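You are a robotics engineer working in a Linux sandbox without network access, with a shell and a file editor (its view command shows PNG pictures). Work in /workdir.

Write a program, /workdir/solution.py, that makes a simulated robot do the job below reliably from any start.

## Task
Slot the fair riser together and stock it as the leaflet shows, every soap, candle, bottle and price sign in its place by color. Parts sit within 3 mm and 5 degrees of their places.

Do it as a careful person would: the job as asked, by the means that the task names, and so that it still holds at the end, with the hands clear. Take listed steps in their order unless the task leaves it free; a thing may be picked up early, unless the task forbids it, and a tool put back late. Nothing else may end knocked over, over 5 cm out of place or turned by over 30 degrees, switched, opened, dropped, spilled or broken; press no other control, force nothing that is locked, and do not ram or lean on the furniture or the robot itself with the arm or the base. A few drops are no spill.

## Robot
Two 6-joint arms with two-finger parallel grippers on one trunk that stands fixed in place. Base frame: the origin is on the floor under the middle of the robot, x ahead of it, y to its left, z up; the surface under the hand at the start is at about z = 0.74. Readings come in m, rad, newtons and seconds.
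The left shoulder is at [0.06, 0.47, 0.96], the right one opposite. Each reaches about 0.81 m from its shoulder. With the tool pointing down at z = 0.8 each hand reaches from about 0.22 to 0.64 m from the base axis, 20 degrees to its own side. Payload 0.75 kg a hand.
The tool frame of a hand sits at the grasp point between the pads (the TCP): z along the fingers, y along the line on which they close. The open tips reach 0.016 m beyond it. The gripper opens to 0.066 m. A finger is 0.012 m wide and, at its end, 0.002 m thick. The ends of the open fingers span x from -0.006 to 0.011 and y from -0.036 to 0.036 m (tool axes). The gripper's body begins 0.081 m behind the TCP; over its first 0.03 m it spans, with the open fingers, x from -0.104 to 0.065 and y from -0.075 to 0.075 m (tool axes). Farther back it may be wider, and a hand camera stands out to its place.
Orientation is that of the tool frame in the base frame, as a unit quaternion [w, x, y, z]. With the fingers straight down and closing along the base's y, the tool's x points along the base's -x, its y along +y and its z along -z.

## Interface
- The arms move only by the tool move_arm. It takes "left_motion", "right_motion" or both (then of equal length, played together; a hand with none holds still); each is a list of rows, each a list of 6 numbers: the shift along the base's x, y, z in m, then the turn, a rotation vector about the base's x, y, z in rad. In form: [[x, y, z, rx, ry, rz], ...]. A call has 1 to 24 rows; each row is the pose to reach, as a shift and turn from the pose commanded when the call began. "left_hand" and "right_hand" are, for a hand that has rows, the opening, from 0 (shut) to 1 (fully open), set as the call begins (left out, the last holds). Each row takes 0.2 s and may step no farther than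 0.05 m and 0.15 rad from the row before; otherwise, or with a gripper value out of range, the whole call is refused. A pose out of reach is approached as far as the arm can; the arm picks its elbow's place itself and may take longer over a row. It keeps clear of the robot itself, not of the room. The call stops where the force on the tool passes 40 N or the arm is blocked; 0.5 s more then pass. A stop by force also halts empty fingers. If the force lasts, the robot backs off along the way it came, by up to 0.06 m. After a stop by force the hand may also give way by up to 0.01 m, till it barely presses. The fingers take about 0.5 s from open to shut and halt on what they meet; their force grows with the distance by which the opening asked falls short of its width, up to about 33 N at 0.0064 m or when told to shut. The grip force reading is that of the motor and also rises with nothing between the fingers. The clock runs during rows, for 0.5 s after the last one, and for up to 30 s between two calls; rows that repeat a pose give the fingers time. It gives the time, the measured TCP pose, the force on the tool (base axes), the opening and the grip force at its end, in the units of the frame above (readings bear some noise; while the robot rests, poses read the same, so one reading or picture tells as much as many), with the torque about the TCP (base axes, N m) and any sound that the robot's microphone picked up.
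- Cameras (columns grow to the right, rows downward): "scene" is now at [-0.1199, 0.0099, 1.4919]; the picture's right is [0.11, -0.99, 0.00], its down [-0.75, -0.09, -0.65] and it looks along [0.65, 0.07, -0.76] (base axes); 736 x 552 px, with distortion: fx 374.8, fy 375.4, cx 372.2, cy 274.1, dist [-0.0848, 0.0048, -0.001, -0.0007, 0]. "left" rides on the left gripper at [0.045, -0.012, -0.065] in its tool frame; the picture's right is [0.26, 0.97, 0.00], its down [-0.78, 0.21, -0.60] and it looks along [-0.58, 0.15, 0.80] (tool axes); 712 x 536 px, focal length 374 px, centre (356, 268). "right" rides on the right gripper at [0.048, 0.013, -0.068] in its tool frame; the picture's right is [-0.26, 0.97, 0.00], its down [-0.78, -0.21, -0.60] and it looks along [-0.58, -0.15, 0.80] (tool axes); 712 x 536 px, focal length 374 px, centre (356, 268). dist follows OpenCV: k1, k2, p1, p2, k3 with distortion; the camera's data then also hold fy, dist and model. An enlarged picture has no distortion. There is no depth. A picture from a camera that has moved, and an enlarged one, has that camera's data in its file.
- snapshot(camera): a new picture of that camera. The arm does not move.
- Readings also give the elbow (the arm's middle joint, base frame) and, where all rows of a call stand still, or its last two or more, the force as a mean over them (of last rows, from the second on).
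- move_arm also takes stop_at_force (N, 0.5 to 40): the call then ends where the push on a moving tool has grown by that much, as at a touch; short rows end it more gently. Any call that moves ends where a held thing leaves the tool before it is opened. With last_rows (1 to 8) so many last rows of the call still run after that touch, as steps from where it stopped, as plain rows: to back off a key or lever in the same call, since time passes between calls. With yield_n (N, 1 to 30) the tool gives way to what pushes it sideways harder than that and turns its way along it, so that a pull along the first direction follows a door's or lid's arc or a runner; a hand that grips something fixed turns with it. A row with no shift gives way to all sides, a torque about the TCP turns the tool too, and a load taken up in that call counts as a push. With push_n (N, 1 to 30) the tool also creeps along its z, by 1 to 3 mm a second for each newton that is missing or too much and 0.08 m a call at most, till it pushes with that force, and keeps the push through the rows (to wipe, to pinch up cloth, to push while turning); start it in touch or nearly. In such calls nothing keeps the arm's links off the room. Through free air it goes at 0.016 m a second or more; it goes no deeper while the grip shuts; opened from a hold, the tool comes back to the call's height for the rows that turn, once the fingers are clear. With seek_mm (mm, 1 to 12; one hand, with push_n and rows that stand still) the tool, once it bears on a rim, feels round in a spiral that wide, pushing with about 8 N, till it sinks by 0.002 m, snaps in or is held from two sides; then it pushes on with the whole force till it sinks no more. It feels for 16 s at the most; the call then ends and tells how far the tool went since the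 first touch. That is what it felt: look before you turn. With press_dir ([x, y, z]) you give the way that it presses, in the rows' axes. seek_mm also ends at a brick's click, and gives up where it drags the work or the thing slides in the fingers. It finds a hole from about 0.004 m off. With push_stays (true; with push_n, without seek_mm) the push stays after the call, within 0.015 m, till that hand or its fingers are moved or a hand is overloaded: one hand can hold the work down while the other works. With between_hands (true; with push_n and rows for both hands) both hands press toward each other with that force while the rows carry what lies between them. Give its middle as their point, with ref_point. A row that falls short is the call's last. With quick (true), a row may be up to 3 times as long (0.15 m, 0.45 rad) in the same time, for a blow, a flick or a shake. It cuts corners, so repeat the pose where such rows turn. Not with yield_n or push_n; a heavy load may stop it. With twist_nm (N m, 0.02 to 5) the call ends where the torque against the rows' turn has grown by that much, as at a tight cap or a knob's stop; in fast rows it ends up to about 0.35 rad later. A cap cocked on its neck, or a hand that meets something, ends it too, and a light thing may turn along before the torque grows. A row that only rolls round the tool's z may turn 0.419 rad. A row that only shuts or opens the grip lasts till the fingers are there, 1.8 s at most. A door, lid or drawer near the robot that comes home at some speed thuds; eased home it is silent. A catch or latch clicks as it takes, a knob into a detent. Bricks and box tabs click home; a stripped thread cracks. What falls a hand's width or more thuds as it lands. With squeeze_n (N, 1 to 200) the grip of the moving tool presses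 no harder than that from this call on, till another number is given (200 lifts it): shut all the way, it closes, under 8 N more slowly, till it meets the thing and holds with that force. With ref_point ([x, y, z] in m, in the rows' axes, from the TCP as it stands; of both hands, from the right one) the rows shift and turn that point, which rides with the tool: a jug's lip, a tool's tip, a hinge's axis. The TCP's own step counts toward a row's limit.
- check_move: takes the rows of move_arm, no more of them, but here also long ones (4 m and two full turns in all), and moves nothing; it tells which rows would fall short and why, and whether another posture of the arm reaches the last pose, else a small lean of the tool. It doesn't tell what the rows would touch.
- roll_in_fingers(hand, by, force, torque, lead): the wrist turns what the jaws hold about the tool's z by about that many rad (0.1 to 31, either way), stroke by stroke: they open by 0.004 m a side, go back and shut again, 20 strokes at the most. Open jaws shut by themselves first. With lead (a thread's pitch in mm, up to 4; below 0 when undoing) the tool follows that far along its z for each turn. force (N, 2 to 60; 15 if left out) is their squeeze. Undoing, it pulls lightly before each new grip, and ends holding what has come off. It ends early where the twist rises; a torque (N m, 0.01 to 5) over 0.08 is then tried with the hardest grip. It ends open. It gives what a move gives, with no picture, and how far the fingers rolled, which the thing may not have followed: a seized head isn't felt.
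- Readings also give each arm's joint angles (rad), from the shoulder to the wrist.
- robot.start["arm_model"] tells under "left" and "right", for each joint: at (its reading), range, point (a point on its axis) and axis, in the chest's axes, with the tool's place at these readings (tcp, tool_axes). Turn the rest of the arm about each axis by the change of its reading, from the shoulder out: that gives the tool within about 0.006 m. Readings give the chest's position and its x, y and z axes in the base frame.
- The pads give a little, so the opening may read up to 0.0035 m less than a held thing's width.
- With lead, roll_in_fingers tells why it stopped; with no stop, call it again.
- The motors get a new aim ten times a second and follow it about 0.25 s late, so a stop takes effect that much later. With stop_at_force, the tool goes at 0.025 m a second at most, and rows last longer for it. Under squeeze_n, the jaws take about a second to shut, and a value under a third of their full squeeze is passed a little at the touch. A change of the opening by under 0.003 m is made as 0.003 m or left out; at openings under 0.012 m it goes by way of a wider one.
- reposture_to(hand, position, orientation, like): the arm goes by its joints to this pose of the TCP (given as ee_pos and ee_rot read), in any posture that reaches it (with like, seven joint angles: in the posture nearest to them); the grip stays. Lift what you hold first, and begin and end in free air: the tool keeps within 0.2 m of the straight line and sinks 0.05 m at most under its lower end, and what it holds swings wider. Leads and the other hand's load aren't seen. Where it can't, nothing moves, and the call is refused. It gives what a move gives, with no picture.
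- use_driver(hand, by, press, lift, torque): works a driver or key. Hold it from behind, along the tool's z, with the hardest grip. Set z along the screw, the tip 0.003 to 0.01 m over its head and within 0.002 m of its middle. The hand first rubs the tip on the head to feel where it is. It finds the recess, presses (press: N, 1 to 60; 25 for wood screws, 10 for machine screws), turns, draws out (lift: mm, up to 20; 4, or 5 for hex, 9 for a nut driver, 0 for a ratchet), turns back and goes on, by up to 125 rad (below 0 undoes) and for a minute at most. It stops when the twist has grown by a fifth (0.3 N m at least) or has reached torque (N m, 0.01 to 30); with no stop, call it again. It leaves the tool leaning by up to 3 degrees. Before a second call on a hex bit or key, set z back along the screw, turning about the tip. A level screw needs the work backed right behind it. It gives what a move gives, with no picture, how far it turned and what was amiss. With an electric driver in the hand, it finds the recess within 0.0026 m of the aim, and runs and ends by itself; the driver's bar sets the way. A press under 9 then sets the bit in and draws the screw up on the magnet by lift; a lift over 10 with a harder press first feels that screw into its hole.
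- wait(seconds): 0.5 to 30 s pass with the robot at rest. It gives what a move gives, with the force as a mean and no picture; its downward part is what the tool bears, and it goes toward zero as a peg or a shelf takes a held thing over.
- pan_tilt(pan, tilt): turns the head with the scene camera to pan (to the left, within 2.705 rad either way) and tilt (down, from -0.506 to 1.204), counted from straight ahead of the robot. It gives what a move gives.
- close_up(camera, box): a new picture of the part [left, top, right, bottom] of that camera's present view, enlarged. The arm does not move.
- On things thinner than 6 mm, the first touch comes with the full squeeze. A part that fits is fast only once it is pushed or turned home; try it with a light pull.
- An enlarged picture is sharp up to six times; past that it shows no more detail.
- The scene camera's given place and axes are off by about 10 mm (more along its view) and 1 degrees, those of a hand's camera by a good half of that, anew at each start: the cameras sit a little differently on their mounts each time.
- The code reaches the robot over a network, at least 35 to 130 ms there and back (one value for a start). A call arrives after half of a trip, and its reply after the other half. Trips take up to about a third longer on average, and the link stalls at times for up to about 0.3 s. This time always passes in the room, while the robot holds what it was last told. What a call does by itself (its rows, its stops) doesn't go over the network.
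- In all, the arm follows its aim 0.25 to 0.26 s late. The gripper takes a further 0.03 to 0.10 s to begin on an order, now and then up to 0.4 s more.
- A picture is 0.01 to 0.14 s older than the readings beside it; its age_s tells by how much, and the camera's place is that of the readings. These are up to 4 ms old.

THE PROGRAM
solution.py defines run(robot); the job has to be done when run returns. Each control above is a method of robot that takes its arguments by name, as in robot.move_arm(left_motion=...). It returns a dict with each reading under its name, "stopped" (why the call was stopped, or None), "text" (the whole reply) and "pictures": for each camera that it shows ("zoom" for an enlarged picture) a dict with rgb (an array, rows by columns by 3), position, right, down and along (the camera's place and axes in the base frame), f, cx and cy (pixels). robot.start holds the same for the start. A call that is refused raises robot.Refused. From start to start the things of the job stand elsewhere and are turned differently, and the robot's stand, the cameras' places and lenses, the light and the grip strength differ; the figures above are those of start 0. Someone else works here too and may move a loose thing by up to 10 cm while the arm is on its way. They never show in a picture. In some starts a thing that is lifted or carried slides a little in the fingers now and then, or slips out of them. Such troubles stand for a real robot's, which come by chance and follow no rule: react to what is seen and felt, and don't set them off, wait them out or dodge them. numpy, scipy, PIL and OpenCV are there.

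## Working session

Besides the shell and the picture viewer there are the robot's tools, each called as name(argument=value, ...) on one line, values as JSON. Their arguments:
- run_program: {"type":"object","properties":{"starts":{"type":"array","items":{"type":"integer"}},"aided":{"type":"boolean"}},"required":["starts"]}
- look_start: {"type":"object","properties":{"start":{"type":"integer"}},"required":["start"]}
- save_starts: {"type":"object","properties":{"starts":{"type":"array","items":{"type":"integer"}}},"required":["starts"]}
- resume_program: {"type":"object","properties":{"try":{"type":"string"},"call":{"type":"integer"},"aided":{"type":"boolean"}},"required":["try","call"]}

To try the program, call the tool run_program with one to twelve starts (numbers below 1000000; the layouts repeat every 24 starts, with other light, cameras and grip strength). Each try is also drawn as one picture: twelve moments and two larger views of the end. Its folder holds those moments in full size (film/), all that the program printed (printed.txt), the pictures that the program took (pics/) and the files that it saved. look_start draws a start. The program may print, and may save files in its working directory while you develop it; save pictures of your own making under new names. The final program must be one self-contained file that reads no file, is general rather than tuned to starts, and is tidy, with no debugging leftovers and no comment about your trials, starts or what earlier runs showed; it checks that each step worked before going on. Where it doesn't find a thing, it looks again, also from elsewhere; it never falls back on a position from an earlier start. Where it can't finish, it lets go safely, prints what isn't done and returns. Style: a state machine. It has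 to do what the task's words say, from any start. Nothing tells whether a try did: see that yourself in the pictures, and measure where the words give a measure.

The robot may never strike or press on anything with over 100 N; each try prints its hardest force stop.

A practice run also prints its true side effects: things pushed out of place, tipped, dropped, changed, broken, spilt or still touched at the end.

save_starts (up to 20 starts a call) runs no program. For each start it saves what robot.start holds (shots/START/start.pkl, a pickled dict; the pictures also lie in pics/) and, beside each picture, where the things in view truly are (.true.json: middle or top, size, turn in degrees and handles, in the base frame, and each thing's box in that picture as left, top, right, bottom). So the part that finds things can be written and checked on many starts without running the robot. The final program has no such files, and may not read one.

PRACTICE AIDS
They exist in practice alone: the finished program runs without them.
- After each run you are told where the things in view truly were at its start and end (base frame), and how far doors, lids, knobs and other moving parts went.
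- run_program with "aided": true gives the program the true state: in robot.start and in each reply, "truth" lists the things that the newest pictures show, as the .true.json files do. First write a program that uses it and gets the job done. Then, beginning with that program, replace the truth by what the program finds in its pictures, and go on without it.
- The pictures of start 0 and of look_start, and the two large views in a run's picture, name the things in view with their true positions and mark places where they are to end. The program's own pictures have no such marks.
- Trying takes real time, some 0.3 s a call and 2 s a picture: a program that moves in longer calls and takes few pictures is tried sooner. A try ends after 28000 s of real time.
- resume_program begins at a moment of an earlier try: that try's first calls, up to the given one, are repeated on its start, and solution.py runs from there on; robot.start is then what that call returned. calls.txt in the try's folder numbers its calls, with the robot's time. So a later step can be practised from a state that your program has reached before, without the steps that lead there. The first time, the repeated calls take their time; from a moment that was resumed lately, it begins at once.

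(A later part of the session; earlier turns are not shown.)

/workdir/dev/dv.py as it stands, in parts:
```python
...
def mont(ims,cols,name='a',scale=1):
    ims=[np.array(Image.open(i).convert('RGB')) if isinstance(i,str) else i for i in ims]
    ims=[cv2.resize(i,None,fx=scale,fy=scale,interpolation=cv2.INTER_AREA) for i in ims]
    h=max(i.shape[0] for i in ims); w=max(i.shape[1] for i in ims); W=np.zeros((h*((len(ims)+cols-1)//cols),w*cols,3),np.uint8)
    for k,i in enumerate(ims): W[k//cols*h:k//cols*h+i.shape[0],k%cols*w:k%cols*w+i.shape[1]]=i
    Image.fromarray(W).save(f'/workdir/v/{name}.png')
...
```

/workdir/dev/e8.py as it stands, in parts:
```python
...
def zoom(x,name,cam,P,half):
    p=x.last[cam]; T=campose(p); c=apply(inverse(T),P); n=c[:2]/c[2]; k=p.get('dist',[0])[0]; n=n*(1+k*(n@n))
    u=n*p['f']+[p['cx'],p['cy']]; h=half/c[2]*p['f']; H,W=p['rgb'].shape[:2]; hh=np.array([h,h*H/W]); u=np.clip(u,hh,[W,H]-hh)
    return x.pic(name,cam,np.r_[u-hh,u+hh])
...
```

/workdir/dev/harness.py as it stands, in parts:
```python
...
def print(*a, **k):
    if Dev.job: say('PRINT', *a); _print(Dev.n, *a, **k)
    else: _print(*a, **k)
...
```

View /workdir/v/a.png

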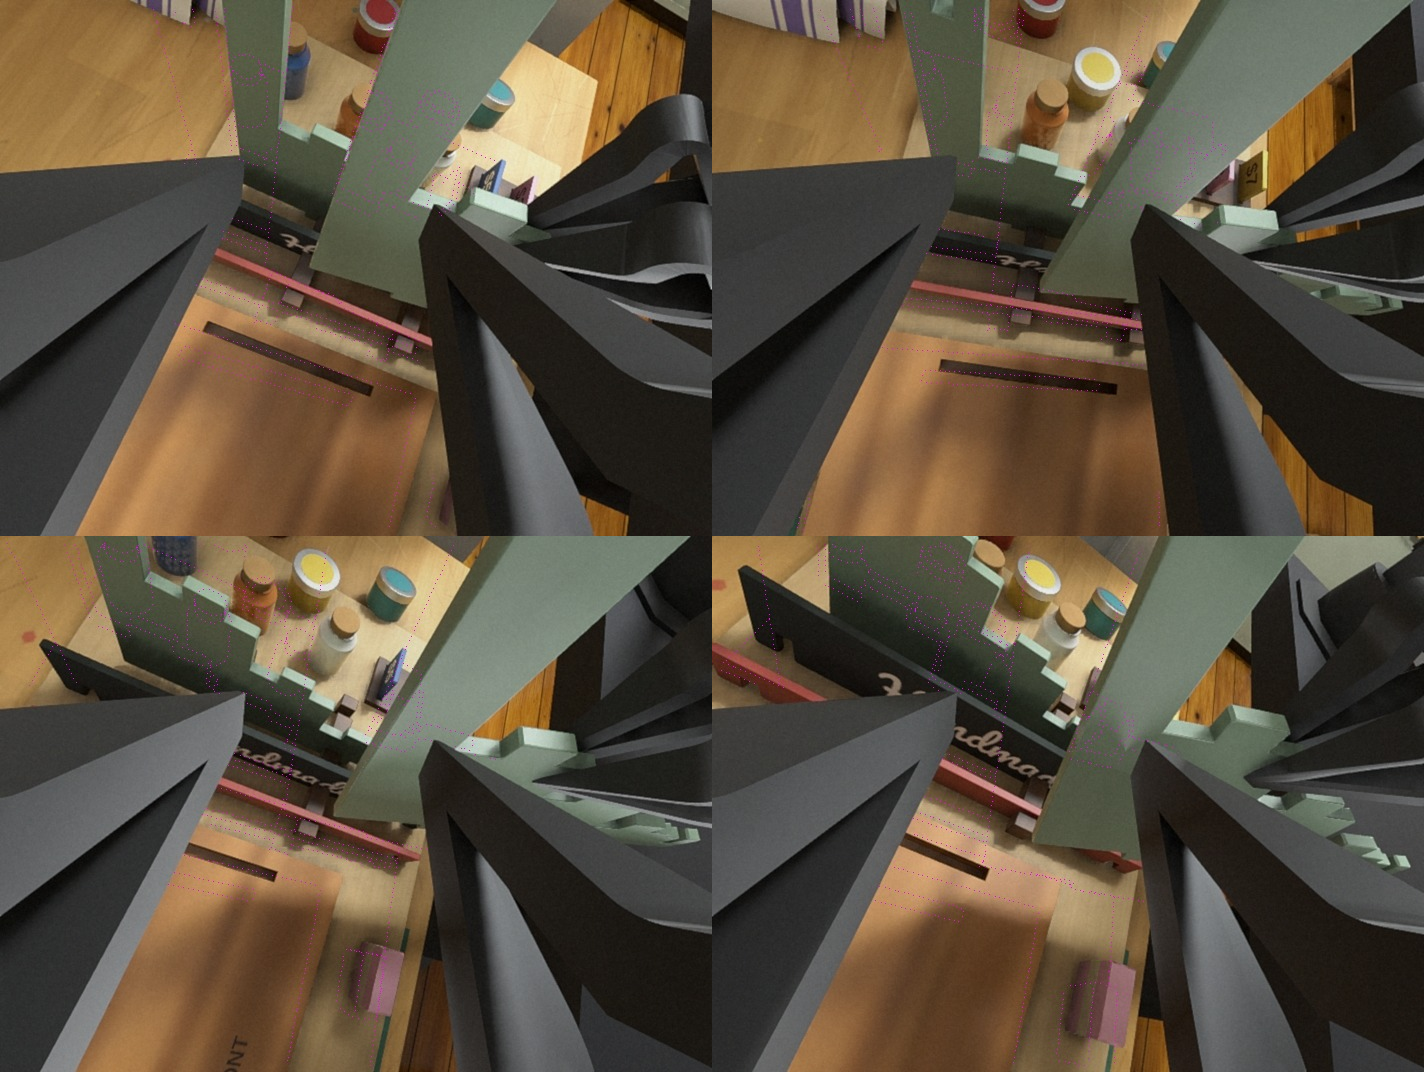

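```bash
cd /workdir/runs/019_start0; awk -F'[][ ]+' '$2>=364 && $2<=391' log.txt | cut -c1-190; sed -n '383,389p' calls.txt | cut -c1-250; ls; ls film; python - <<'E'
import cv2,numpy as np,glob
fs=sorted(glob.glob('o03[789]*.jpg')+glob.glob('o040[0-4]*.jpg')); print(fs)
E
```

```text
[ 364   501]   observe 0.1s S:0.85/988 base(0.0 -0.1 0.0 |-0.0 -0.0 -0.0)
[ 364   501] CHOOSE rail right  cpu 34
[ 364   501] PLAN blue bottle right  cpu 34
[ 364   501]   pick right cost 4.5 at [ 0.  0. 33.] z [ 0.    0.26 -0.97] y [-1.  0.  0.] 0.2s
[ 364   501] APPROACH blue bottle right at [ 0.  0. 33.] z [ 0.    0.26 -0.97] y [-1.  0.  0.] cpu 34
[ 365   505]    move r 1 (0.1 -2.3 -0.2 |-0.1 0.0 -0.3) F [-16.4, -5.7, 1.3] w 12.8
[ 367   508]   observe 0.0s r:0.71/172 key 0.67/151 blue bottle(-10.7 5.3 8.7 |0.3 1.2 0.3) right(1.2 0.6 1.0 |0.1 -0.2 0.0)
[ 367   508] PLAN blue bottle right  cpu 34
[ 367   508]   pick right cost 4.3 at [-0.  0. 33.] z [ 0.13  0.48 -0.87] y [-0.97  0.26  0.  ] 0.2s
[ 367   508] APPROACH blue bottle right at [-0.  0. 33.] z [ 0.13  0.48 -0.87] y [-0.97  0.26  0.  ] cpu 35
[ 368   511]    move r 3 (0.7 1.8 1.1 |0.0 0.0 0.4) F [1.5, 1.2, 3.9] w 49.8
[ 370   512]   observe 0.0s r:0.72/154 key 0.69/133 blue bottle(-0.1 -0.3 0.3 |-0.0 0.2 -0.5) right(0.0 -0.3 0.1 |-0.1 0.0 0.0)
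[ 370   512] GRASP blue bottle right  cpu 35
[ 371   514]    move r 3 (-1.8 0.5 -0.6 |-0.3 0.0 0.1) F [-10.5, -5.0, 3.4] w 49.8
[ 372   515]    move r 2 (-1.8 0.5 -0.3 |-0.2 -0.1 -0.1) F [-12.2, -5.5, 3.1] w 49.8
[ 374   517]    move r 3 (-0.8 -1.1 -3.2 |0.0 0.4 0.2) F [0.5, -0.1, -9.0] w 34.2
[ 374   517] ROUTE blue bottle right  cpu 35
[ 374   517] SET_DOWN blue bottle right  cpu 35
[ 375   522]    move r 5 (0.7 0.1 0.2 |0.1 0.6 -0.0) F [1.1, 1.3, 2.6] w 34.2
[ 376   523]    move r 2 (0.8 1.2 -0.3 |0.1 -0.0 0.1) F [0.1, 1.7, 2.8] w 34.2
[ 377   524]    nudge -11.7 (-0.4 -0.5 -8.6 |-0.2 -0.1 0.2) F [-1.5, -0.7, 7.4]
[ 379   528]    move r 5 (-0.9 -0.7 -0.1 |-0.2 -0.0 -0.1) F [1.0, -0.1, -7.2] w 42.2
[ 379   528] PLAN blue bottle right  cpu 35
[ 379   528]   pick left cost 0.6 at [ 0.  0. 33.] z [ 0.25  0.43 -0.87] y [-0.87  0.5   0.  ] 0.1s
[ 380   531]    move r 1 (-1.0 -1.5 0.3 |0.0 0.0 -0.2) F [0.1, 0.3, -5.8] w 42.2
[ 380   531] APPROACH blue bottle left at [ 0.  0. 33.] z [ 0.25  0.43 -0.87] y [-0.87  0.5   0.  ] cpu 35
[ 381   536]    move l 3 (-1.0 -1.5 1.1 |-0.3 -0.1 -0.2) F [-1.4, 4.3, 3.3] w 63.0
[ 383   538]   observe 0.1s l:0.71/453 key 0.69/123 blue bottle(1.7 0.1 0.2 |0.3 0.0 -0.9) left(-0.5 -1.2 1.9 |-0.3 0.2 -0.2) base(-0.4 -0.4 0.0 |-0.0 -0.1 -0.0)
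[ 383   538] GRASP blue bottle left  cpu 35
[ 384   540]    move l 3 (-0.5 1.5 -1.5 |0.2 0.4 0.3) F [-4.9, 13.1, 4.2] w 50.0
[ 385   541]    move l 2 (-0.5 1.7 -1.3 |0.1 -0.0 -0.2) F [-4.6, 11.7, 5.0] w 50.0
[ 387   545] PRINT grasp: the blue bottle has slipped from the fingers
[ 387   545] RECOVER blue bottle left  cpu 35
[ 387   545] REVIEW blue bottle left  cpu 35
[ 388   550]    move l 1 (0.4 -0.8 1.1 |0.2 0.0 -0.3) F [8.8, -2.4, 5.7] w 23.8
[ 391   550]   observe 0.1s S:0.85/988 base(0.3 0.1 0.0 |-0.0 0.0 -0.0)
[ 391   550]   seek blbo 0.00 GONE
[ 391   550] CHOOSE blue bottle left  cpu 36
[ 391   550] LOCATE blue bottle left  cpu 36
383 538.1 s close_up
384 539.7 s move_arm
385 541.0 s move_arm
386 542.9 s move_arm
387 544.7 s move_arm
388 549.5 s move_arm
389 549.8 s close_up
calls.txt
f0008.pkl
f0010.pkl
f0012.pkl
f0013.pkl
f0016.pkl
f0018.pkl
f0022.pkl
f0026.pkl
f0034.pkl
f0045.pkl
f0049.pkl
f0052.pkl
f0063.pkl
f0067.pkl
f0071.pkl
f0075.pkl
f0082.pkl
f0086.pkl
f0090.pkl
f0097.pkl
f0100.pkl
f0104.pkl
f0107.pkl
f0111.pkl
f0114.pkl
f0118.pkl
f0123.pkl
f0130.pkl
f0134.pkl
f0139.pkl
f0142.pkl
f0150.pkl
f0154.pkl
f0163.pkl
f0174.pkl
f0178.pkl
f0182.pkl
f0185.pkl
f0193.pkl
f0197.pkl
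f0200.pkl
f0208.pkl
f0212.pkl
f0216.pkl
f0219.pkl
f0231.pkl
f0239.pkl
f0243.pkl
f0247.pkl
f0251.pkl
f0255.pkl
f0259.pkl
f0268.pkl
f0280.pkl
f0284.pkl
f0293.pkl
f0302.pkl
f0306.pkl
f0310.pkl
f0314.pkl
f0322.pkl
f0326.pkl
f0332.pkl
f0338.pkl
f0341.pkl
f0345.pkl
f0352.pkl
f0356.pkl
f0360.pkl
f0364.pkl
f0367.pkl
f0370.pkl
f0383.pkl
f0391.pkl
f0394.pkl
f0396.pkl
f0400.pkl
f0404.pkl
f0407.pkl
f0411.pkl
f0414.pkl
f0418.pkl
f0432.pkl
f0439.pkl
f0443.pkl
f0451.pkl
f0454.pkl
f0458.pkl
f0462.pkl
f0465.pkl
f0473.pkl
f0477.pkl
f0480.pkl
f0483.pkl
f0487.pkl
f0491.pkl
f0494.pkl
f0507.pkl
f0514.pkl
f0518.pkl
f0521.pkl
f0525.pkl
f0529.pkl
f0532.pkl
f0540.pkl
f0544.pkl
f0548.pkl
f0551.pkl
f0555.pkl
f0559.pkl
f0562.pkl
f0569.pkl
f0573.pkl
f0580.pkl
f0585.pkl
f0589.pkl
f0593.pkl
f0596.pkl
f0600.pkl
f0602.pkl
f0606.pkl
f0608.pkl
f0612.pkl
f0614.pkl
f0618.pkl
f0620.pkl
f0624.pkl
f0626.pkl
film
film.png
k0007.pkl
k0008.pkl
k0010.pkl
k0012.pkl
k0013.pkl
k0016.pkl
k0018.pkl
k0022.pkl
k0071.pkl
k0139.pkl
k0182.pkl
k0216.pkl
k0255.pkl
k0310.pkl
k0364.pkl
k0391.pkl
k0394.pkl
k0396.pkl
k0400.pkl
k0404.pkl
k0411.pkl
k0414.pkl
k0462.pkl
k0491.pkl
k0529.pkl
k0559.pkl
k0593.pkl
k0596.pkl
k0600.pkl
k0602.pkl
k0606.pkl
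k0608.pkl
k0612.pkl
k0614.pkl
k0618.pkl
k0620.pkl
k0624.pkl
k0626.pkl
lenses.pkl
log.txt
moves.pkl
o0007_seek.jpg
o0008_obs.jpg
o0008_seek.jpg
o0010_obs.jpg
o0010_seek.jpg
o0012_obs.jpg
o0012_seek.jpg
o0013_obs.jpg
o0013_seek.jpg
o0016_obs.jpg
o0018_obs.jpg
o0022_obs.jpg
o0022_seek.jpg
o0026_obs.jpg
o0034_obs.jpg
o0045_obs.jpg
o0049_obs.jpg
o0052_obs.jpg
o0063_obs.jpg
o0067_obs.jpg
o0071_obs.jpg
o0071_seek.jpg
o0075_obs.jpg
o0082_obs.jpg
o0086_obs.jpg
o0090_obs.jpg
o0097_obs.jpg
o0100_obs.jpg
o0104_obs.jpg
o0107_obs.jpg
o0111_obs.jpg
o0114_obs.jpg
o0118_obs.jpg
o0123_obs.jpg
o0130_obs.jpg
o0134_obs.jpg
o0139_obs.jpg
o0139_seek.jpg
o0142_obs.jpg
o0150_obs.jpg
o0154_obs.jpg
o0163_obs.jpg
o0174_obs.jpg
o0178_obs.jpg
o0182_obs.jpg
o0182_seek.jpg
o0185_obs.jpg
o0193_obs.jpg
o0197_obs.jpg
o0200_obs.jpg
o0208_obs.jpg
o0212_obs.jpg
o0216_obs.jpg
o0216_seek.jpg
o0219_obs.jpg
o0231_obs.jpg
o0239_obs.jpg
o0243_obs.jpg
o0247_obs.jpg
o0251_obs.jpg
o0255_obs.jpg
o0255_seek.jpg
o0259_obs.jpg
o0268_obs.jpg
o0280_obs.jpg
o0284_obs.jpg
o0293_obs.jpg
o0302_obs.jpg
o0306_obs.jpg
o0310_obs.jpg
o0310_seek.jpg
o0314_obs.jpg
o0322_obs.jpg
o0326_obs.jpg
o0332_obs.jpg
o0338_obs.jpg
o0341_obs.jpg
o0345_obs.jpg
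o0352_obs.jpg
o0356_obs.jpg
o0360_obs.jpg
o0364_obs.jpg
o0364_seek.jpg
o0367_obs.jpg
o0370_obs.jpg
o0383_obs.jpg
o0391_obs.jpg
o0391_seek.jpg
o0394_obs.jpg
o0394_seek.jpg
o0396_obs.jpg
o0396_seek.jpg
o0400_obs.jpg
o0400_seek.jpg
o0404_obs.jpg
o0404_seek.jpg
o0407_obs.jpg
o0411_obs.jpg
o0411_seek.jpg
o0414_obs.jpg
o0414_seek.jpg
o0418_obs.jpg
o0432_obs.jpg
o0439_obs.jpg
o0443_obs.jpg
o0451_obs.jpg
o0454_obs.jpg
o0458_obs.jpg
o0462_obs.jpg
o0462_seek.jpg
o0465_obs.jpg
o0473_obs.jpg
o0477_obs.jpg
o0480_obs.jpg
o0483_obs.jpg
o0487_obs.jpg
o0491_obs.jpg
o0491_seek.jpg
o0494_obs.jpg
o0507_obs.jpg
o0514_obs.jpg
o0518_obs.jpg
o0521_obs.jpg
o0525_obs.jpg
o0529_obs.jpg
o0529_seek.jpg
o0532_obs.jpg
o0540_obs.jpg
o0544_obs.jpg
o0548_obs.jpg
o0551_obs.jpg
o0555_obs.jpg
o0559_obs.jpg
o0559_seek.jpg
o0562_obs.jpg
o0569_obs.jpg
o0573_obs.jpg
o0580_obs.jpg
o0585_obs.jpg
o0589_obs.jpg
o0593_obs.jpg
o0593_seek.jpg
o0596_obs.jpg
o0596_seek.jpg
o0600_obs.jpg
o0600_seek.jpg
o0602_obs.jpg
o0602_seek.jpg
o0606_obs.jpg
o0606_seek.jpg
o0608_obs.jpg
o0608_seek.jpg
o0612_obs.jpg
o0612_seek.jpg
o0614_obs.jpg
o0614_seek.jpg
o0618_obs.jpg
o0618_seek.jpg
o0620_obs.jpg
o0620_seek.jpg
o0624_obs.jpg
o0624_seek.jpg
o0626_obs.jpg
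o0626_seek.jpg
pics
printed.txt
s0000_survey.pkl
s0007_calibrate.pkl
s0018_review.pkl
s0022_approach.pkl
s0022_choose.pkl
s0022_plan.pkl
s0026_grasp.pkl
s0030_hand_over.pkl
s0030_route.pkl
s0031_approach.pkl
s0034_grasp.pkl
s0042_bring.pkl
s0042_route.pkl
s0045_align.pkl
s0059_insert.pkl
s0063_release.pkl
s0067_review.pkl
s0071_approach.pkl
s0071_choose.pkl
s0071_plan.pkl
s0075_grasp.pkl
s0079_bring.pkl
s0079_route.pkl
s0082_align.pkl
s0093_insert.pkl
s0100_align.pkl
s0107_insert.pkl
s0114_align.pkl
s0126_insert.pkl
s0130_release.pkl
s0134_review.pkl
s0139_approach.pkl
s0139_choose.pkl
s0139_plan.pkl
s0142_grasp.pkl
s0146_bring.pkl
s0146_route.pkl
s0150_align.pkl
s0170_insert.pkl
s0174_release.pkl
s0178_review.pkl
s0182_approach.pkl
s0182_choose.pkl
s0182_plan.pkl
s0185_grasp.pkl
s0189_bring.pkl
s0189_route.pkl
s0193_align.pkl
s0204_insert.pkl
s0208_release.pkl
s0212_review.pkl
s0216_approach.pkl
s0216_choose.pkl
s0216_plan.pkl
s0219_grasp.pkl
s0223_route.pkl
s0223_set_down.pkl
s0228_approach.pkl
s0228_plan.pkl
s0231_grasp.pkl
s0235_bring.pkl
s0235_route.pkl
s0239_align.pkl
s0243_insert.pkl
s0247_release.pkl
s0251_review.pkl
s0255_approach.pkl
s0255_choose.pkl
s0255_plan.pkl
s0259_grasp.pkl
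s0263_hand_over.pkl
s0263_route.pkl
s0264_approach.pkl
s0268_grasp.pkl
s0275_bring.pkl
s0275_route.pkl
s0280_align.pkl
s0296_insert.pkl
s0302_release.pkl
s0306_review.pkl
s0310_approach.pkl
s0310_choose.pkl
s0310_plan.pkl
s0314_grasp.pkl
s0318_bring.pkl
s0318_route.pkl
s0322_align.pkl
s0334_insert.pkl
s0341_align.pkl
s0352_insert.pkl
s0356_release.pkl
s0360_review.pkl
s0364_approach.pkl
s0364_choose.pkl
s0364_plan.pkl
s0367_approach.pkl
s0367_plan.pkl
s0370_grasp.pkl
s0374_route.pkl
s0374_set_down.pkl
s0379_plan.pkl
s0380_approach.pkl
s0383_grasp.pkl
s0387_recover.pkl
s0387_review.pkl
s0391_choose.pkl
s0391_locate.pkl
s0400_plan.pkl
s0400_recover.pkl
s0400_review.pkl
s0404_approach.pkl
s0404_choose.pkl
s0404_plan.pkl
s0407_recover.pkl
s0407_review.pkl
s0411_choose.pkl
s0411_locate.pkl
s0414_approach.pkl
s0414_plan.pkl
s0418_grasp.pkl
s0422_route.pkl
s0422_set_down.pkl
s0428_plan.pkl
s0429_approach.pkl
s0432_grasp.pkl
s0436_bring.pkl
s0436_route.pkl
s0439_align.pkl
s0451_insert.pkl
s0454_release.pkl
s0458_review.pkl
s0462_approach.pkl
s0462_choose.pkl
s0462_plan.pkl
s0465_grasp.pkl
s0469_bring.pkl
s0469_route.pkl
s0473_align.pkl
s0480_insert.pkl
s0483_release.pkl
s0487_review.pkl
s0491_approach.pkl
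s0491_choose.pkl
s0491_plan.pkl
s0494_grasp.pkl
s0498_route.pkl
s0498_set_down.pkl
s0503_plan.pkl
s0504_approach.pkl
s0507_grasp.pkl
s0511_bring.pkl
s0511_route.pkl
s0514_align.pkl
s0518_insert.pkl
s0521_release.pkl
s0525_review.pkl
s0529_approach.pkl
s0529_choose.pkl
s0529_plan.pkl
s0532_grasp.pkl
s0536_bring.pkl
s0536_route.pkl
s0540_align.pkl
s0548_insert.pkl
s0551_release.pkl
s0555_review.pkl
s0559_approach.pkl
s0559_choose.pkl
s0559_plan.pkl
s0562_grasp.pkl
s0566_bring.pkl
s0566_route.pkl
s0569_align.pkl
s0582_insert.pkl
s0585_release.pkl
s0589_review.pkl
s0593_choose.pkl
s0593_locate.pkl
s0596_plan.pkl
s0596_recover.pkl
s0596_review.pkl
s0600_choose.pkl
s0600_locate.pkl
s0602_plan.pkl
s0602_recover.pkl
s0602_review.pkl
s0606_choose.pkl
s0606_locate.pkl
s0608_plan.pkl
s0608_recover.pkl
s0608_review.pkl
s0612_choose.pkl
s0612_locate.pkl
s0614_plan.pkl
s0614_recover.pkl
s0614_review.pkl
s0618_choose.pkl
s0618_locate.pkl
s0620_plan.pkl
s0620_recover.pkl
s0620_review.pkl
s0624_choose.pkl
s0624_locate.pkl
s0626_plan.pkl
s0626_recover.pkl
solution.py
00_0s.png
01_37s.png
02_76s.png
03_100s.png
04_148s.png
05_209s.png
06_291s.png
07_405s.png
08_565s.png
09_663s.png
10_778s.png
11_881s.png
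['o0370_obs.jpg', 'o0383_obs.jpg', 'o0391_obs.jpg', 'o0391_seek.jpg', 'o0394_obs.jpg', 'o0394_seek.jpg', 'o0396_obs.jpg', 'o0396_seek.jpg', 'o0400_obs.jpg', 'o0400_seek.jpg', 'o0404_obs.jpg', 'o0404_seek.jpg']
```

```bash
cd /workdir/runs/019_start0; ls pics | wc -l; ls pics | head -5; cd /workdir/dev; python - <<'E'
from dv import *
r='/workdir/runs/019_start0/'
a=cv2.imread(r+'o0391_obs.jpg')[...,::-1]; print(a.shape)
mont([r+'o0383_obs.jpg',r+'o0596_seek.jpg',a[300:836,400:1112].copy(),r+'o0407_obs.jpg'],2)
E
```

```text
494
000_left.json
000_left.png
000_right.json
000_right.png
000_scene.json
(598, 1672, 3)
```

View /workdir/v/a.png

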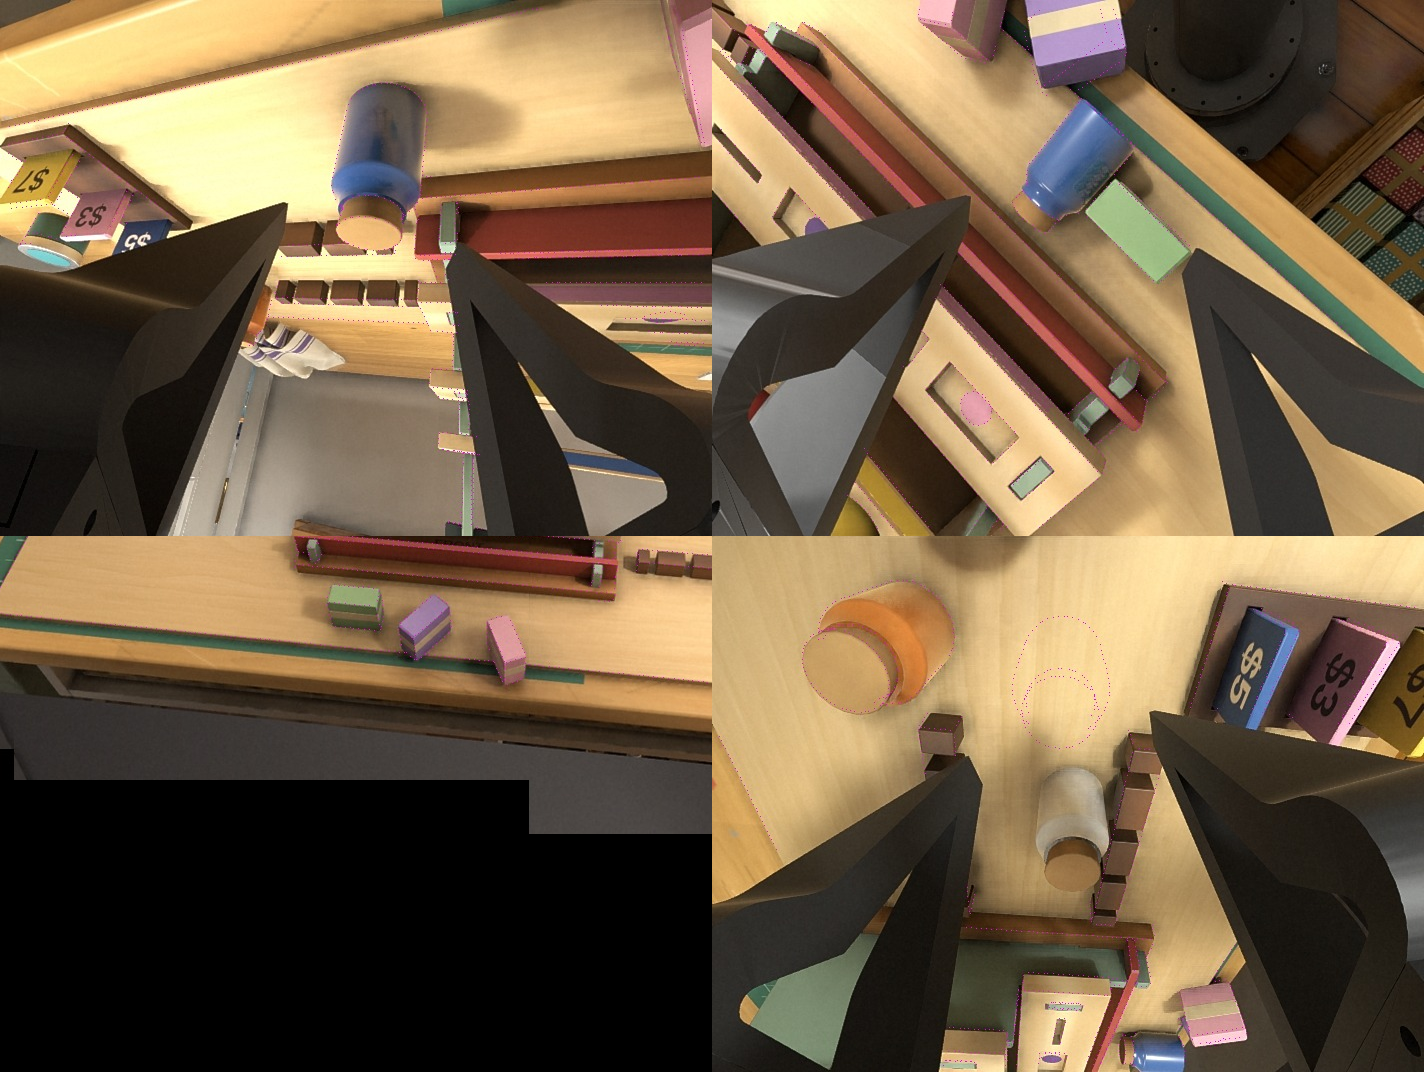

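```bash
cd /workdir/runs/019_start0; grep -A9 "INSERT" log.txt | grep -v "move\|letters\|REVIEW\|^--\|RELEASE\|ALIGN" | sed 's/ cpu.*//; s/observe ....//; s/spread.*//' | cut -c1-165
```

```text
[  59    98] INSERT left side left 
[  60    99]    nudge -8.5 (0.4 -0.8 -7.7 |-0.2 0.0 0.1) F [3.5, 1.1, 2.8]
[  61   100]    nudge -8.5 (-0.8 -1.1 -6.5 |-0.3 -0.1 0.0) F [3.3, 1.0, 4.5]
[  63   100]    S:0.89/804 key 0.83/142 l:0.84/294 key 0.84/195 left side(0.2 1.0 0.2 |0.3 0.0 -0.0) left(0.2 0.2 0.1 |-0.0 -0.0 0.0) base(-0.1 -0.1 -0.0 |-0.0 -0.0 
[  63   100]      to seat (0.2 -0.2 1.1 |-0.0 -0.0 -0.2) misfit 0.42 
[  67   105]    S:0.90/813 key 0.84/149 l:0.81/296 key 0.85/144 left side(0.3 -0.0 0.7 |-0.1 -0.0 -0.1) left(0.3 0.2 -0.3 |-0.0 0.0 0.0) base(-0.2 -0.3 0.2 |-0.0 0.0
[  67   105]      to seat (0.3 0.3 0.6 |-0.0 -0.1 -0.1) misfit 0.42 
[  93   142] INSERT right side right 
[  94   143]    nudge -7.4 (0.8 0.4 -4.9 |0.2 -0.2 -0.0) F [1.2, 0.8, 3.9]
[  95   145]    nudge -7.4 (3.2 -0.4 -3.8 |0.2 -0.4 0.1) F [-1.6, -2.0, 6.0]
[  97   145]    S:0.79/281 key 0.73/66 r:0.85/253 key 0.86/127 right side(-3.4 0.1 2.1 |0.2 2.5 0.0) right(0.0 -0.1 -0.2 |-0.1 0.0 -0.0)
[  97   145]      to seat (0.5 -0.3 6.2 |0.4 2.1 0.1) misfit 0.52 
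[ 100   146]    S:0.81/311 key 0.73/65 r:0.85/257 key 0.85/128 right side(-0.3 0.1 0.2 |-0.0 0.2 0.0) right(-0.0 0.1 0.2 |0.0 -0.0 0.0) base(-0.5 -0.1 -0.0 |-0.0 0.0
[ 100   146]      to seat (-0.8 -0.8 21.0 |0.1 2.4 0.5) misfit 1.42 
[ 107   152] INSERT right side right 
[ 108   154]    nudge -8.1 (0.7 -0.1 -5.4 |0.0 -0.2 -0.1) F [-1.8, -1.8, 5.0]
[ 109   155]    nudge -8.1 (3.6 -1.1 -5.0 |0.0 -0.5 -0.1) F [-3.7, -6.3, 7.0]
[ 111   155]    S:0.79/266 key 0.72/69 r:0.81/258 key 0.83/131 right side(-4.0 1.1 2.9 |0.7 3.0 -0.1)
[ 111   155]      to seat (0.1 0.1 6.6 |1.1 2.3 -0.3) misfit 0.44 
[ 114   157]    S:0.78/314 key 0.67/69 r:0.76/259 key 0.81/130 right side(0.5 -0.3 0.7 |-0.0 -0.2 0.2) right(0.1 0.0 0.3 |0.0 -0.0 0.0) base(0.5 -0.3 -0.0 |-0.0 -0.0
[ 114   157]      to seat (-2.9 0.6 21.8 |0.5 2.3 -0.1) misfit 3.00 
[ 126   172] INSERT right side right 
[ 127   173]    nudge -8.2 (-0.1 -0.3 -8.0 |-0.1 -0.1 0.2) F [2.2, 1.0, 3.4]
[ 128   174]    nudge -8.2 (0.2 0.3 -5.6 |-0.2 -0.2 0.0) F [-7.5, -8.8, 7.8]
[ 130   174]    S:0.80/247 key 0.71/61 r:0.85/243 key 0.81/133 right side(0.0 -0.3 0.1 |-0.4 -0.0 -0.1) right(0.1 0.1 0.3 |0.0 -0.0 -0.0) base(-0.7 0.1 -0.0 |-0.0 0.
[ 130   174]      to seat (1.2 -0.4 0.9 |-0.7 -0.3 -0.0) misfit 1.19 
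[ 134   179]    S:0.81/232 key 0.73/54 r:0.86/279 key 0.87/155 right side(1.7 -0.1 0.1 |0.0 -0.7 -0.0) right(-0.0 -0.3 -0.1 |-0.0 0.0 -0.0) base(0.1 0.1 -0.0 |-0.0 0
[ 134   179]      to seat (1.6 -0.1 0.1 |0.0 -0.7 -0.0) misfit 1.63 
[ 170   233] INSERT soap shelf left 
[ 171   234]    nudge -7.9 (0.2 -0.1 -6.9 |0.0 -0.0 -0.2) F [0.5, 0.9, 3.5]
[ 172   235]    nudge -7.9 (0.5 -1.4 -6.1 |-0.2 -0.1 0.0) F [2.2, -1.2, 4.2]
[ 174   235]    S:0.83/718 key 0.87/323 l:0.86/409 key 0.90/341 soap shelf(0.1 0.1 0.2 |-0.0 0.0 0.0) left side(0.1 -0.1 -0.0 |0.7 -0.0 0.1) right side(-0.1 -0.1 0.1
[ 174   235]      to seat (0.2 -0.3 0.9 |-0.0 0.1 0.1) misfit 0.34 
[ 178   240]    S:0.83/854 key 0.88/378 l:0.86/466 key 0.93/266 soap shelf(0.1 0.2 0.6 |-0.1 0.3 -0.0) left side(-0.1 -0.1 0.0 |-0.6 0.0 0.0) right side(-0.3 -0.1 0.
[ 178   240]      to seat (0.2 -0.3 0.4 |-0.0 0.3 0.0) misfit 0.28 
[ 204   274] INSERT candle shelf left 
[ 205   275]    nudge -8.5 (-0.2 0.3 -9.1 |0.1 0.1 0.2) F [-1.1, 1.9, 2.8]
[ 206   277]    nudge -8.5 (1.1 -1.7 -5.8 |-0.3 -0.2 0.0) F [11.0, -8.2, 9.9]
[ 208   277]    S:0.81/1139 key 0.77/337 l:0.86/621 key 0.88/382 candle shelf(-0.0 0.1 -0.1 |0.3 -0.1 -0.0) left side(-0.4 -0.0 -0.0 |0.5 0.0 0.1) right side(0.4 -0.
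[ 208   277]      to seat (0.5 -0.5 0.1 |0.0 -0.0 -0.0) misfit 0.52 
[ 212   281]    S:0.84/1200 key 0.86/398 l:0.86/653 key 0.93/300 candle shelf(0.1 0.6 0.2 |0.0 0.2 -0.1) left side(-0.1 0.2 -0.1 |-0.6 -0.0 -0.0) right side(-0.6 0.1
[ 212   281]      to seat (0.4 -0.5 0.2 |0.1 0.2 0.0) misfit 0.46 
[ 243   327] INSERT bottle shelf left 
[ 244   329]    nudge -8.8 (0.5 -0.3 -7.7 |-0.1 -0.2 0.1) F [24.3, -13.5, -0.4]
[ 245   330]    nudge -8.8 (0.0 -0.0 -7.1 |-0.1 -0.1 -0.1) F [26.7, -13.6, 1.6]
[ 247   330]    S:0.84/1130 key 0.79/319 l:0.80/691 key 0.85/357 bottle shelf(0.0 -0.1 -0.3 |0.4 -0.0 0.0) left side(0.1 0.2 -0.1 |0.1 -0.0 0.0) right side(0.1 0.4 -
[ 247   330]      to seat (0.4 -0.6 0.6 |0.1 -0.4 0.1) misfit 0.59 
[ 251   334]    S:0.86/1193 key 0.82/371 l:0.86/745 key 0.91/289 bottle shelf(-0.0 -0.7 0.2 |0.1 0.2 0.1) left side(-0.5 -0.4 -0.1 |-0.1 -0.0 0.0) right side(-0.2 -0
[ 251   334]      to seat (0.3 -0.6 0.2 |0.1 0.2 0.0) misfit 0.56 
[ 296   417] INSERT header left 
[ 297   418]    nudge -12.0 (0.6 -0.4 -12.2 |0.0 -0.1 -0.1) F [1.8, -0.5, 3.9]
[ 298   420]    nudge -12.0 (-0.4 -0.1 -11.4 |0.0 0.1 0.1) F [2.6, -1.4, 2.7]
[ 299   421]    nudge -12.0 (-1.1 -1.1 -13.1 |-0.1 0.0 -0.1) F [2.1, -0.4, 3.7]
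[ 300   422]    nudge -12.0 (0.2 -0.0 -8.7 |0.2 -0.3 -0.1) F [-1.2, 1.0, 5.5]
[ 302   422]    S:0.89/291 key 0.96/102 l:0.87/72 key 0.87/62 header(0.2 0.1 -0.3 |0.0 0.0 0.3) left side(-0.1 -0.1 0.0 |0.1 -0.0 -0.0) right side(-0.3 0.0 0.0 |0.1 
[ 302   422]      to seat (0.0 -0.5 0.4 |0.2 -0.2 0.1) misfit 0.47 
[ 306   427]    S:0.88/399 key 0.95/107 l:0.78/190 key 0.75/63 header(0.6 -0.1 0.2 |0.2 -0.1 0.0) left side(0.3 0.1 -0.0 |-0.1 0.0 -0.0) right side(0.1 0.2 -0.0 |-0.
[ 334   473] INSERT rail right 
[ 335   475]    nudge -12.0 (0.5 -0.1 -11.2 |-0.0 -0.2 -0.1) F [1.5, 1.9, 4.6]
[ 336   476]    nudge -12.0 (0.4 1.1 -4.3 |0.3 -0.0 -0.1) F [-0.3, -3.5, 13.8]
[ 338   476]    S:0.85/764 key 0.89/100 r:0.81/206 key 0.71/37 rail(-0.3 0.8 3.1 |2.3 0.6 -0.1) left side(0.2 0.9 -0.0 |-0.1 -0.0 -0.1) right side(-0.0 0.8 0.0 |-0.1
[ 338   476]      to seat (0.9 1.0 16.6 |2.9 0.5 -0.3) misfit 1.57 
[ 341   477]    S:0.85/805 key 0.88/108 r:0.84/215 key 0.87/36 rail(0.1 -0.4 -1.5 |-1.1 -0.2 0.0) left side(-0.1 -0.3 0.0 |0.2 -0.0 0.0) right side(-0.1 0.0 0.1 |0.0
[ 341   477]      to seat (0.1 -0.4 34.0 |1.4 0.4 -0.2) misfit 0.49 
[ 352   490] INSERT rail right 
[ 353   492]    nudge -11.5 (0.1 0.4 -9.7 |-0.1 0.1 -0.0) F [1.7, 2.3, 3.8]
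[ 354   493]    nudge -11.5 (-0.3 0.5 -8.5 |0.1 -0.1 0.1) F [0.8, 0.8, 4.9]
[ 356   493]    S:0.84/764 key 0.86/92 r:0.46/201 key 0.77/37 rail(-0.0 -0.2 -1.2 |0.2 -0.4 -0.1) left side(0.2 -0.1 0.0 |-0.0 0.0 -0.1) right side(-0.0 -0.4 0.0 |0.
[ 356   493]      to seat (0.1 0.5 8.5 |0.2 -0.5 0.0) misfit 0.46 
[ 360   497]    S:0.84/743 key 0.93/61 r:0.82/227 key 0.94/24 rail(0.2 0.9 -0.4 |0.1 -0.4 0.1) left side(-0.3 0.5 0.0 |0.0 -0.0 -0.0) right side(-0.3 0.5 0.0 |-0.0 -
[ 360   497]      to seat (0.6 0.3 -0.4 |0.1 -0.4 0.1) misfit 0.68 
[ 451   649] INSERT white bottle left 
[ 452   650]    nudge -9.9 (0.7 -1.3 -7.3 |-0.1 -0.1 -0.0) F [1.4, -1.1, 6.6]
[ 454   650]    S:0.85/799 key 0.86/22 l:0.79/564 key 0.66/126 white bottle(0.4 -0.0 0.1 |0.1 0.3 -0.0) bottle shelf(0.0 -0.1 -0.1 |-0.0 0.0 0.0) base(-0.1 -0.1 -0.0
[ 454   650]      to seat (0.8 -1.1 0.8 |-0.3 0.1 -0.0) misfit 1.08 
[ 458   654]    S:0.88/924 key 0.86/77 l:0.84/652 key 0.86/106 white bottle(0.7 -1.4 0.2 |0.4 -0.1 -0.0) bottle shelf(-0.2 -0.4 0.0 |0.0 -0.0 0.0) left(0.2 0.1 0.3 |
[ 458   654]      to seat (1.0 -0.9 0.2 |0.4 -0.1 -0.0) misfit 1.01 
[ 480   683] INSERT orange bottle right 
[ 481   684]    nudge -9.9 (-0.0 0.6 -7.9 |-0.0 -0.0 0.1) F [0.8, 2.6, 3.4]
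[ 483   684]    S:0.84/640 key 0.52/26 r:0.75/403 key 0.65/117 orange bottle(0.3 0.3 0.2 |0.3 -0.3 -0.1) bottle shelf(0.1 0.4 -0.0 |0.0 -0.0 0.0) base(0.2 0.3 -0.0 |
[ 483   684]      to seat (0.5 0.3 0.3 |0.3 -0.1 -0.2) misfit 0.46 
[ 487   689]    S:0.82/673 key 0.64/77 r:0.82/482 key 0.86/100 orange bottle(0.0 -0.1 -0.3 |-0.0 0.6 -0.0) bottle shelf(-0.1 -0.3 -0.1 |-0.0 -0.0 -0.1) right(-0.1 -0
[ 487   689]      to seat (0.1 0.2 -0.3 |-0.0 0.6 0.1) misfit 0.22 
[ 518   741] INSERT yellow candle left 
[ 519   743]    nudge -10.4 (0.3 -0.9 -7.9 |-0.1 -0.3 -0.1) F [3.8, -2.2, 7.7]
[ 521   743]    S:0.82/739 key 0.57/42 l:0.82/715 key 0.80/198 yellow candle(-0.0 0.1 0.1 |0.1 0.1 -0.0) candle shelf(0.1 0.1 -0.0 |-0.0 -0.0 -0.0) left(0.0 0.0 0.0 
[ 521   743]      to seat (0.3 -1.1 0.6 |-0.0 0.0 -0.1) misfit 1.14 
[ 525   747]    S:0.83/931 key 0.79/150 l:0.86/775 key 0.84/159 yellow candle(0.7 -1.2 0.4 |0.6 -0.3 -0.1) candle shelf(-0.2 -0.2 -0.2 |0.0 0.0 -0.1) left(0.0 0.1 0.
[ 525   747]      to seat (0.6 -1.0 0.6 |0.6 -0.3 0.1) misfit 0.96 
[ 548   780] INSERT red candle right 
[ 549   782]    nudge -9.0 (0.0 0.6 -6.8 |0.0 -0.2 0.2) F [-1.2, -3.1, 5.7]
[ 551   782]    S:0.82/810 key 0.87/60 r:0.76/431 key 0.68/131 red candle(0.2 0.1 0.1 |-0.0 0.1 -0.0) candle shelf(0.3 0.2 -0.1 |-0.0 -0.0 0.1) base(0.2 0.2 -0.1 |-0
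[ 551   782]      to seat (-0.1 0.2 0.5 |-0.0 0.1 0.2) misfit 0.22 
[ 555   788]    S:0.83/883 key 0.85/133 r:0.75/619 key 0.66/135 red candle(0.2 0.1 0.4 |0.4 -0.3 0.1) candle shelf(-0.2 -0.4 -0.0 |0.1 -0.0 -0.1) right(-0.2 -0.0 -0.
[ 555   788]      to seat (0.3 0.6 0.5 |0.4 -0.3 0.3) misfit 0.58 
[ 582   827] INSERT teal candle right 
[ 583   828]    nudge -10.7 (0.2 1.1 -8.6 |0.0 -0.0 0.0) F [0.3, 1.3, 6.5]
[ 585   828]    S:0.81/667 key 0.00/0 r:0.78/467 key 0.77/191 teal candle(0.5 0.2 0.3 |0.1 -0.1 0.0) candle shelf(-0.3 0.1 -0.1 |0.0 -0.0 -0.1) right(0.1 0.0 0.3 |0.
[ 585   828]      to seat (1.2 0.8 0.4 |0.2 -0.3 0.1) misfit 1.17 
[ 589   833]    S:0.82/708 key 0.00/0 r:0.82/627 key 0.74/148 teal candle(0.6 0.0 0.5 |0.3 0.0 0.1) candle shelf(0.4 -0.1 0.0 |-0.0 -0.0 0.1) right(-0.0 -0.1 0.1 |-0
[ 589   833]      to seat (0.1 0.1 0.4 |0.3 0.0 -0.1) misfit 0.14 
```

```bash
cd /workdir/runs/019_start0; grep observe log.txt | python3 -c "
import sys,re
import numpy as np
R={}
for l in sys.stdin:
    for c,s,n,k,kn in re.findall(r'([Slr]):([\d.]+)/(\d+)(?: key ([\d.]+)/(\d+))?',l):
        R.setdefault('S' if c=='S' else 'H',[]).append((float(s),int(n),int(l[1:5])))
        if k: R.setdefault(('S' if c=='S' else 'H')+'k',[]).append((float(k),int(kn),int(l[1:5])))
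for k,v in R.items(): print(k,len(v),np.percentile([a[0] for a in v],(5,25,50,90)),sorted(v)[:8])
"
```

```text
H 114 [0.7165 0.79   0.83   0.877 ] [(0.46, 201, 356), (0.69, 333, 414), (0.7, 360, 432), (0.71, 172, 367), (0.71, 338, 418), (0.71, 453, 383), (0.72, 154, 370), (0.72, 421, 414)]
S 91 [0.79 0.82 0.84 0.87] [(0.78, 265, 118), (0.78, 314, 114), (0.79, 266, 111), (0.79, 281, 97), (0.79, 306, 86), (0.79, 316, 104), (0.8, 247, 130), (0.8, 274, 123)]
Hk 98 [0.67  0.74  0.835 0.93 ] [(0.65, 117, 483), (0.66, 126, 454), (0.66, 135, 555), (0.67, 127, 432), (0.67, 151, 367), (0.67, 151, 477), (0.68, 131, 551), (0.69, 123, 383)]
Sk 70 [0.6015 0.73   0.82   0.901 ] [(0.0, 0, 585), (0.0, 0, 589), (0.52, 26, 483), (0.57, 42, 521), (0.64, 77, 487), (0.67, 69, 114), (0.7, 23, 480), (0.7, 66, 86)]
```

```bash
cd /workdir; ls v | head -40 | tr '\n' ' '; ls runs | sed 's/_start.*//' | uniq -c | tr '\n' ' '; ls runs/001_start0/pics runs/002_start0/pics 2>/dev/null | grep -v json | tr '\n' ' '; ls; du -sh runs; df -h . | tail -1
```

```text
a.png all0.png all1.png b.png       1 002       1 004       1 005       1 006       1 007       3 008       2 009       1 010       1 011      12 012       1 013       1 014       3 015       1 016       1 017       4 018       2 019 dev
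pics
runs
shots
solution.py
start0
v
1.6G	runs
/dev/vda        252G  3.2G   78G   4% /
```

```bash
cd /workdir; ls -d runs/00[2-7]*; ls pics | tr '\n' ' '; for r in runs/002* runs/004* runs/005*; do echo $r; ls $r/pics | grep zoom | grep png | tr '\n' ' '; done
```

```text
runs/002_start1
runs/004_start0
runs/005_start0
runs/006_start0
runs/007_start0
runs/002_start1
runs/004_start0
003_zoom.png 004_zoom.png 005_zoom.png 006_zoom.png 007_zoom.png 008_zoom.png 009_zoom.png 010_zoom.png runs/005_start0
003_zoom.png 004_zoom.png 005_zoom.png 006_zoom.png 007_zoom.png 008_zoom.png 009_zoom.png 010_zoom.png 014_zoom.png 
```

```bash
cd /workdir/dev; python - <<'E'
from dv import *
import glob
fs=sorted(glob.glob('/workdir/runs/004_start0/pics/*zoom.png'))+sorted(glob.glob('/workdir/runs/005_start0/pics/*zoom.png'))
mont(fs,6,scale=0.28)
E
```

```text
(no output)
```

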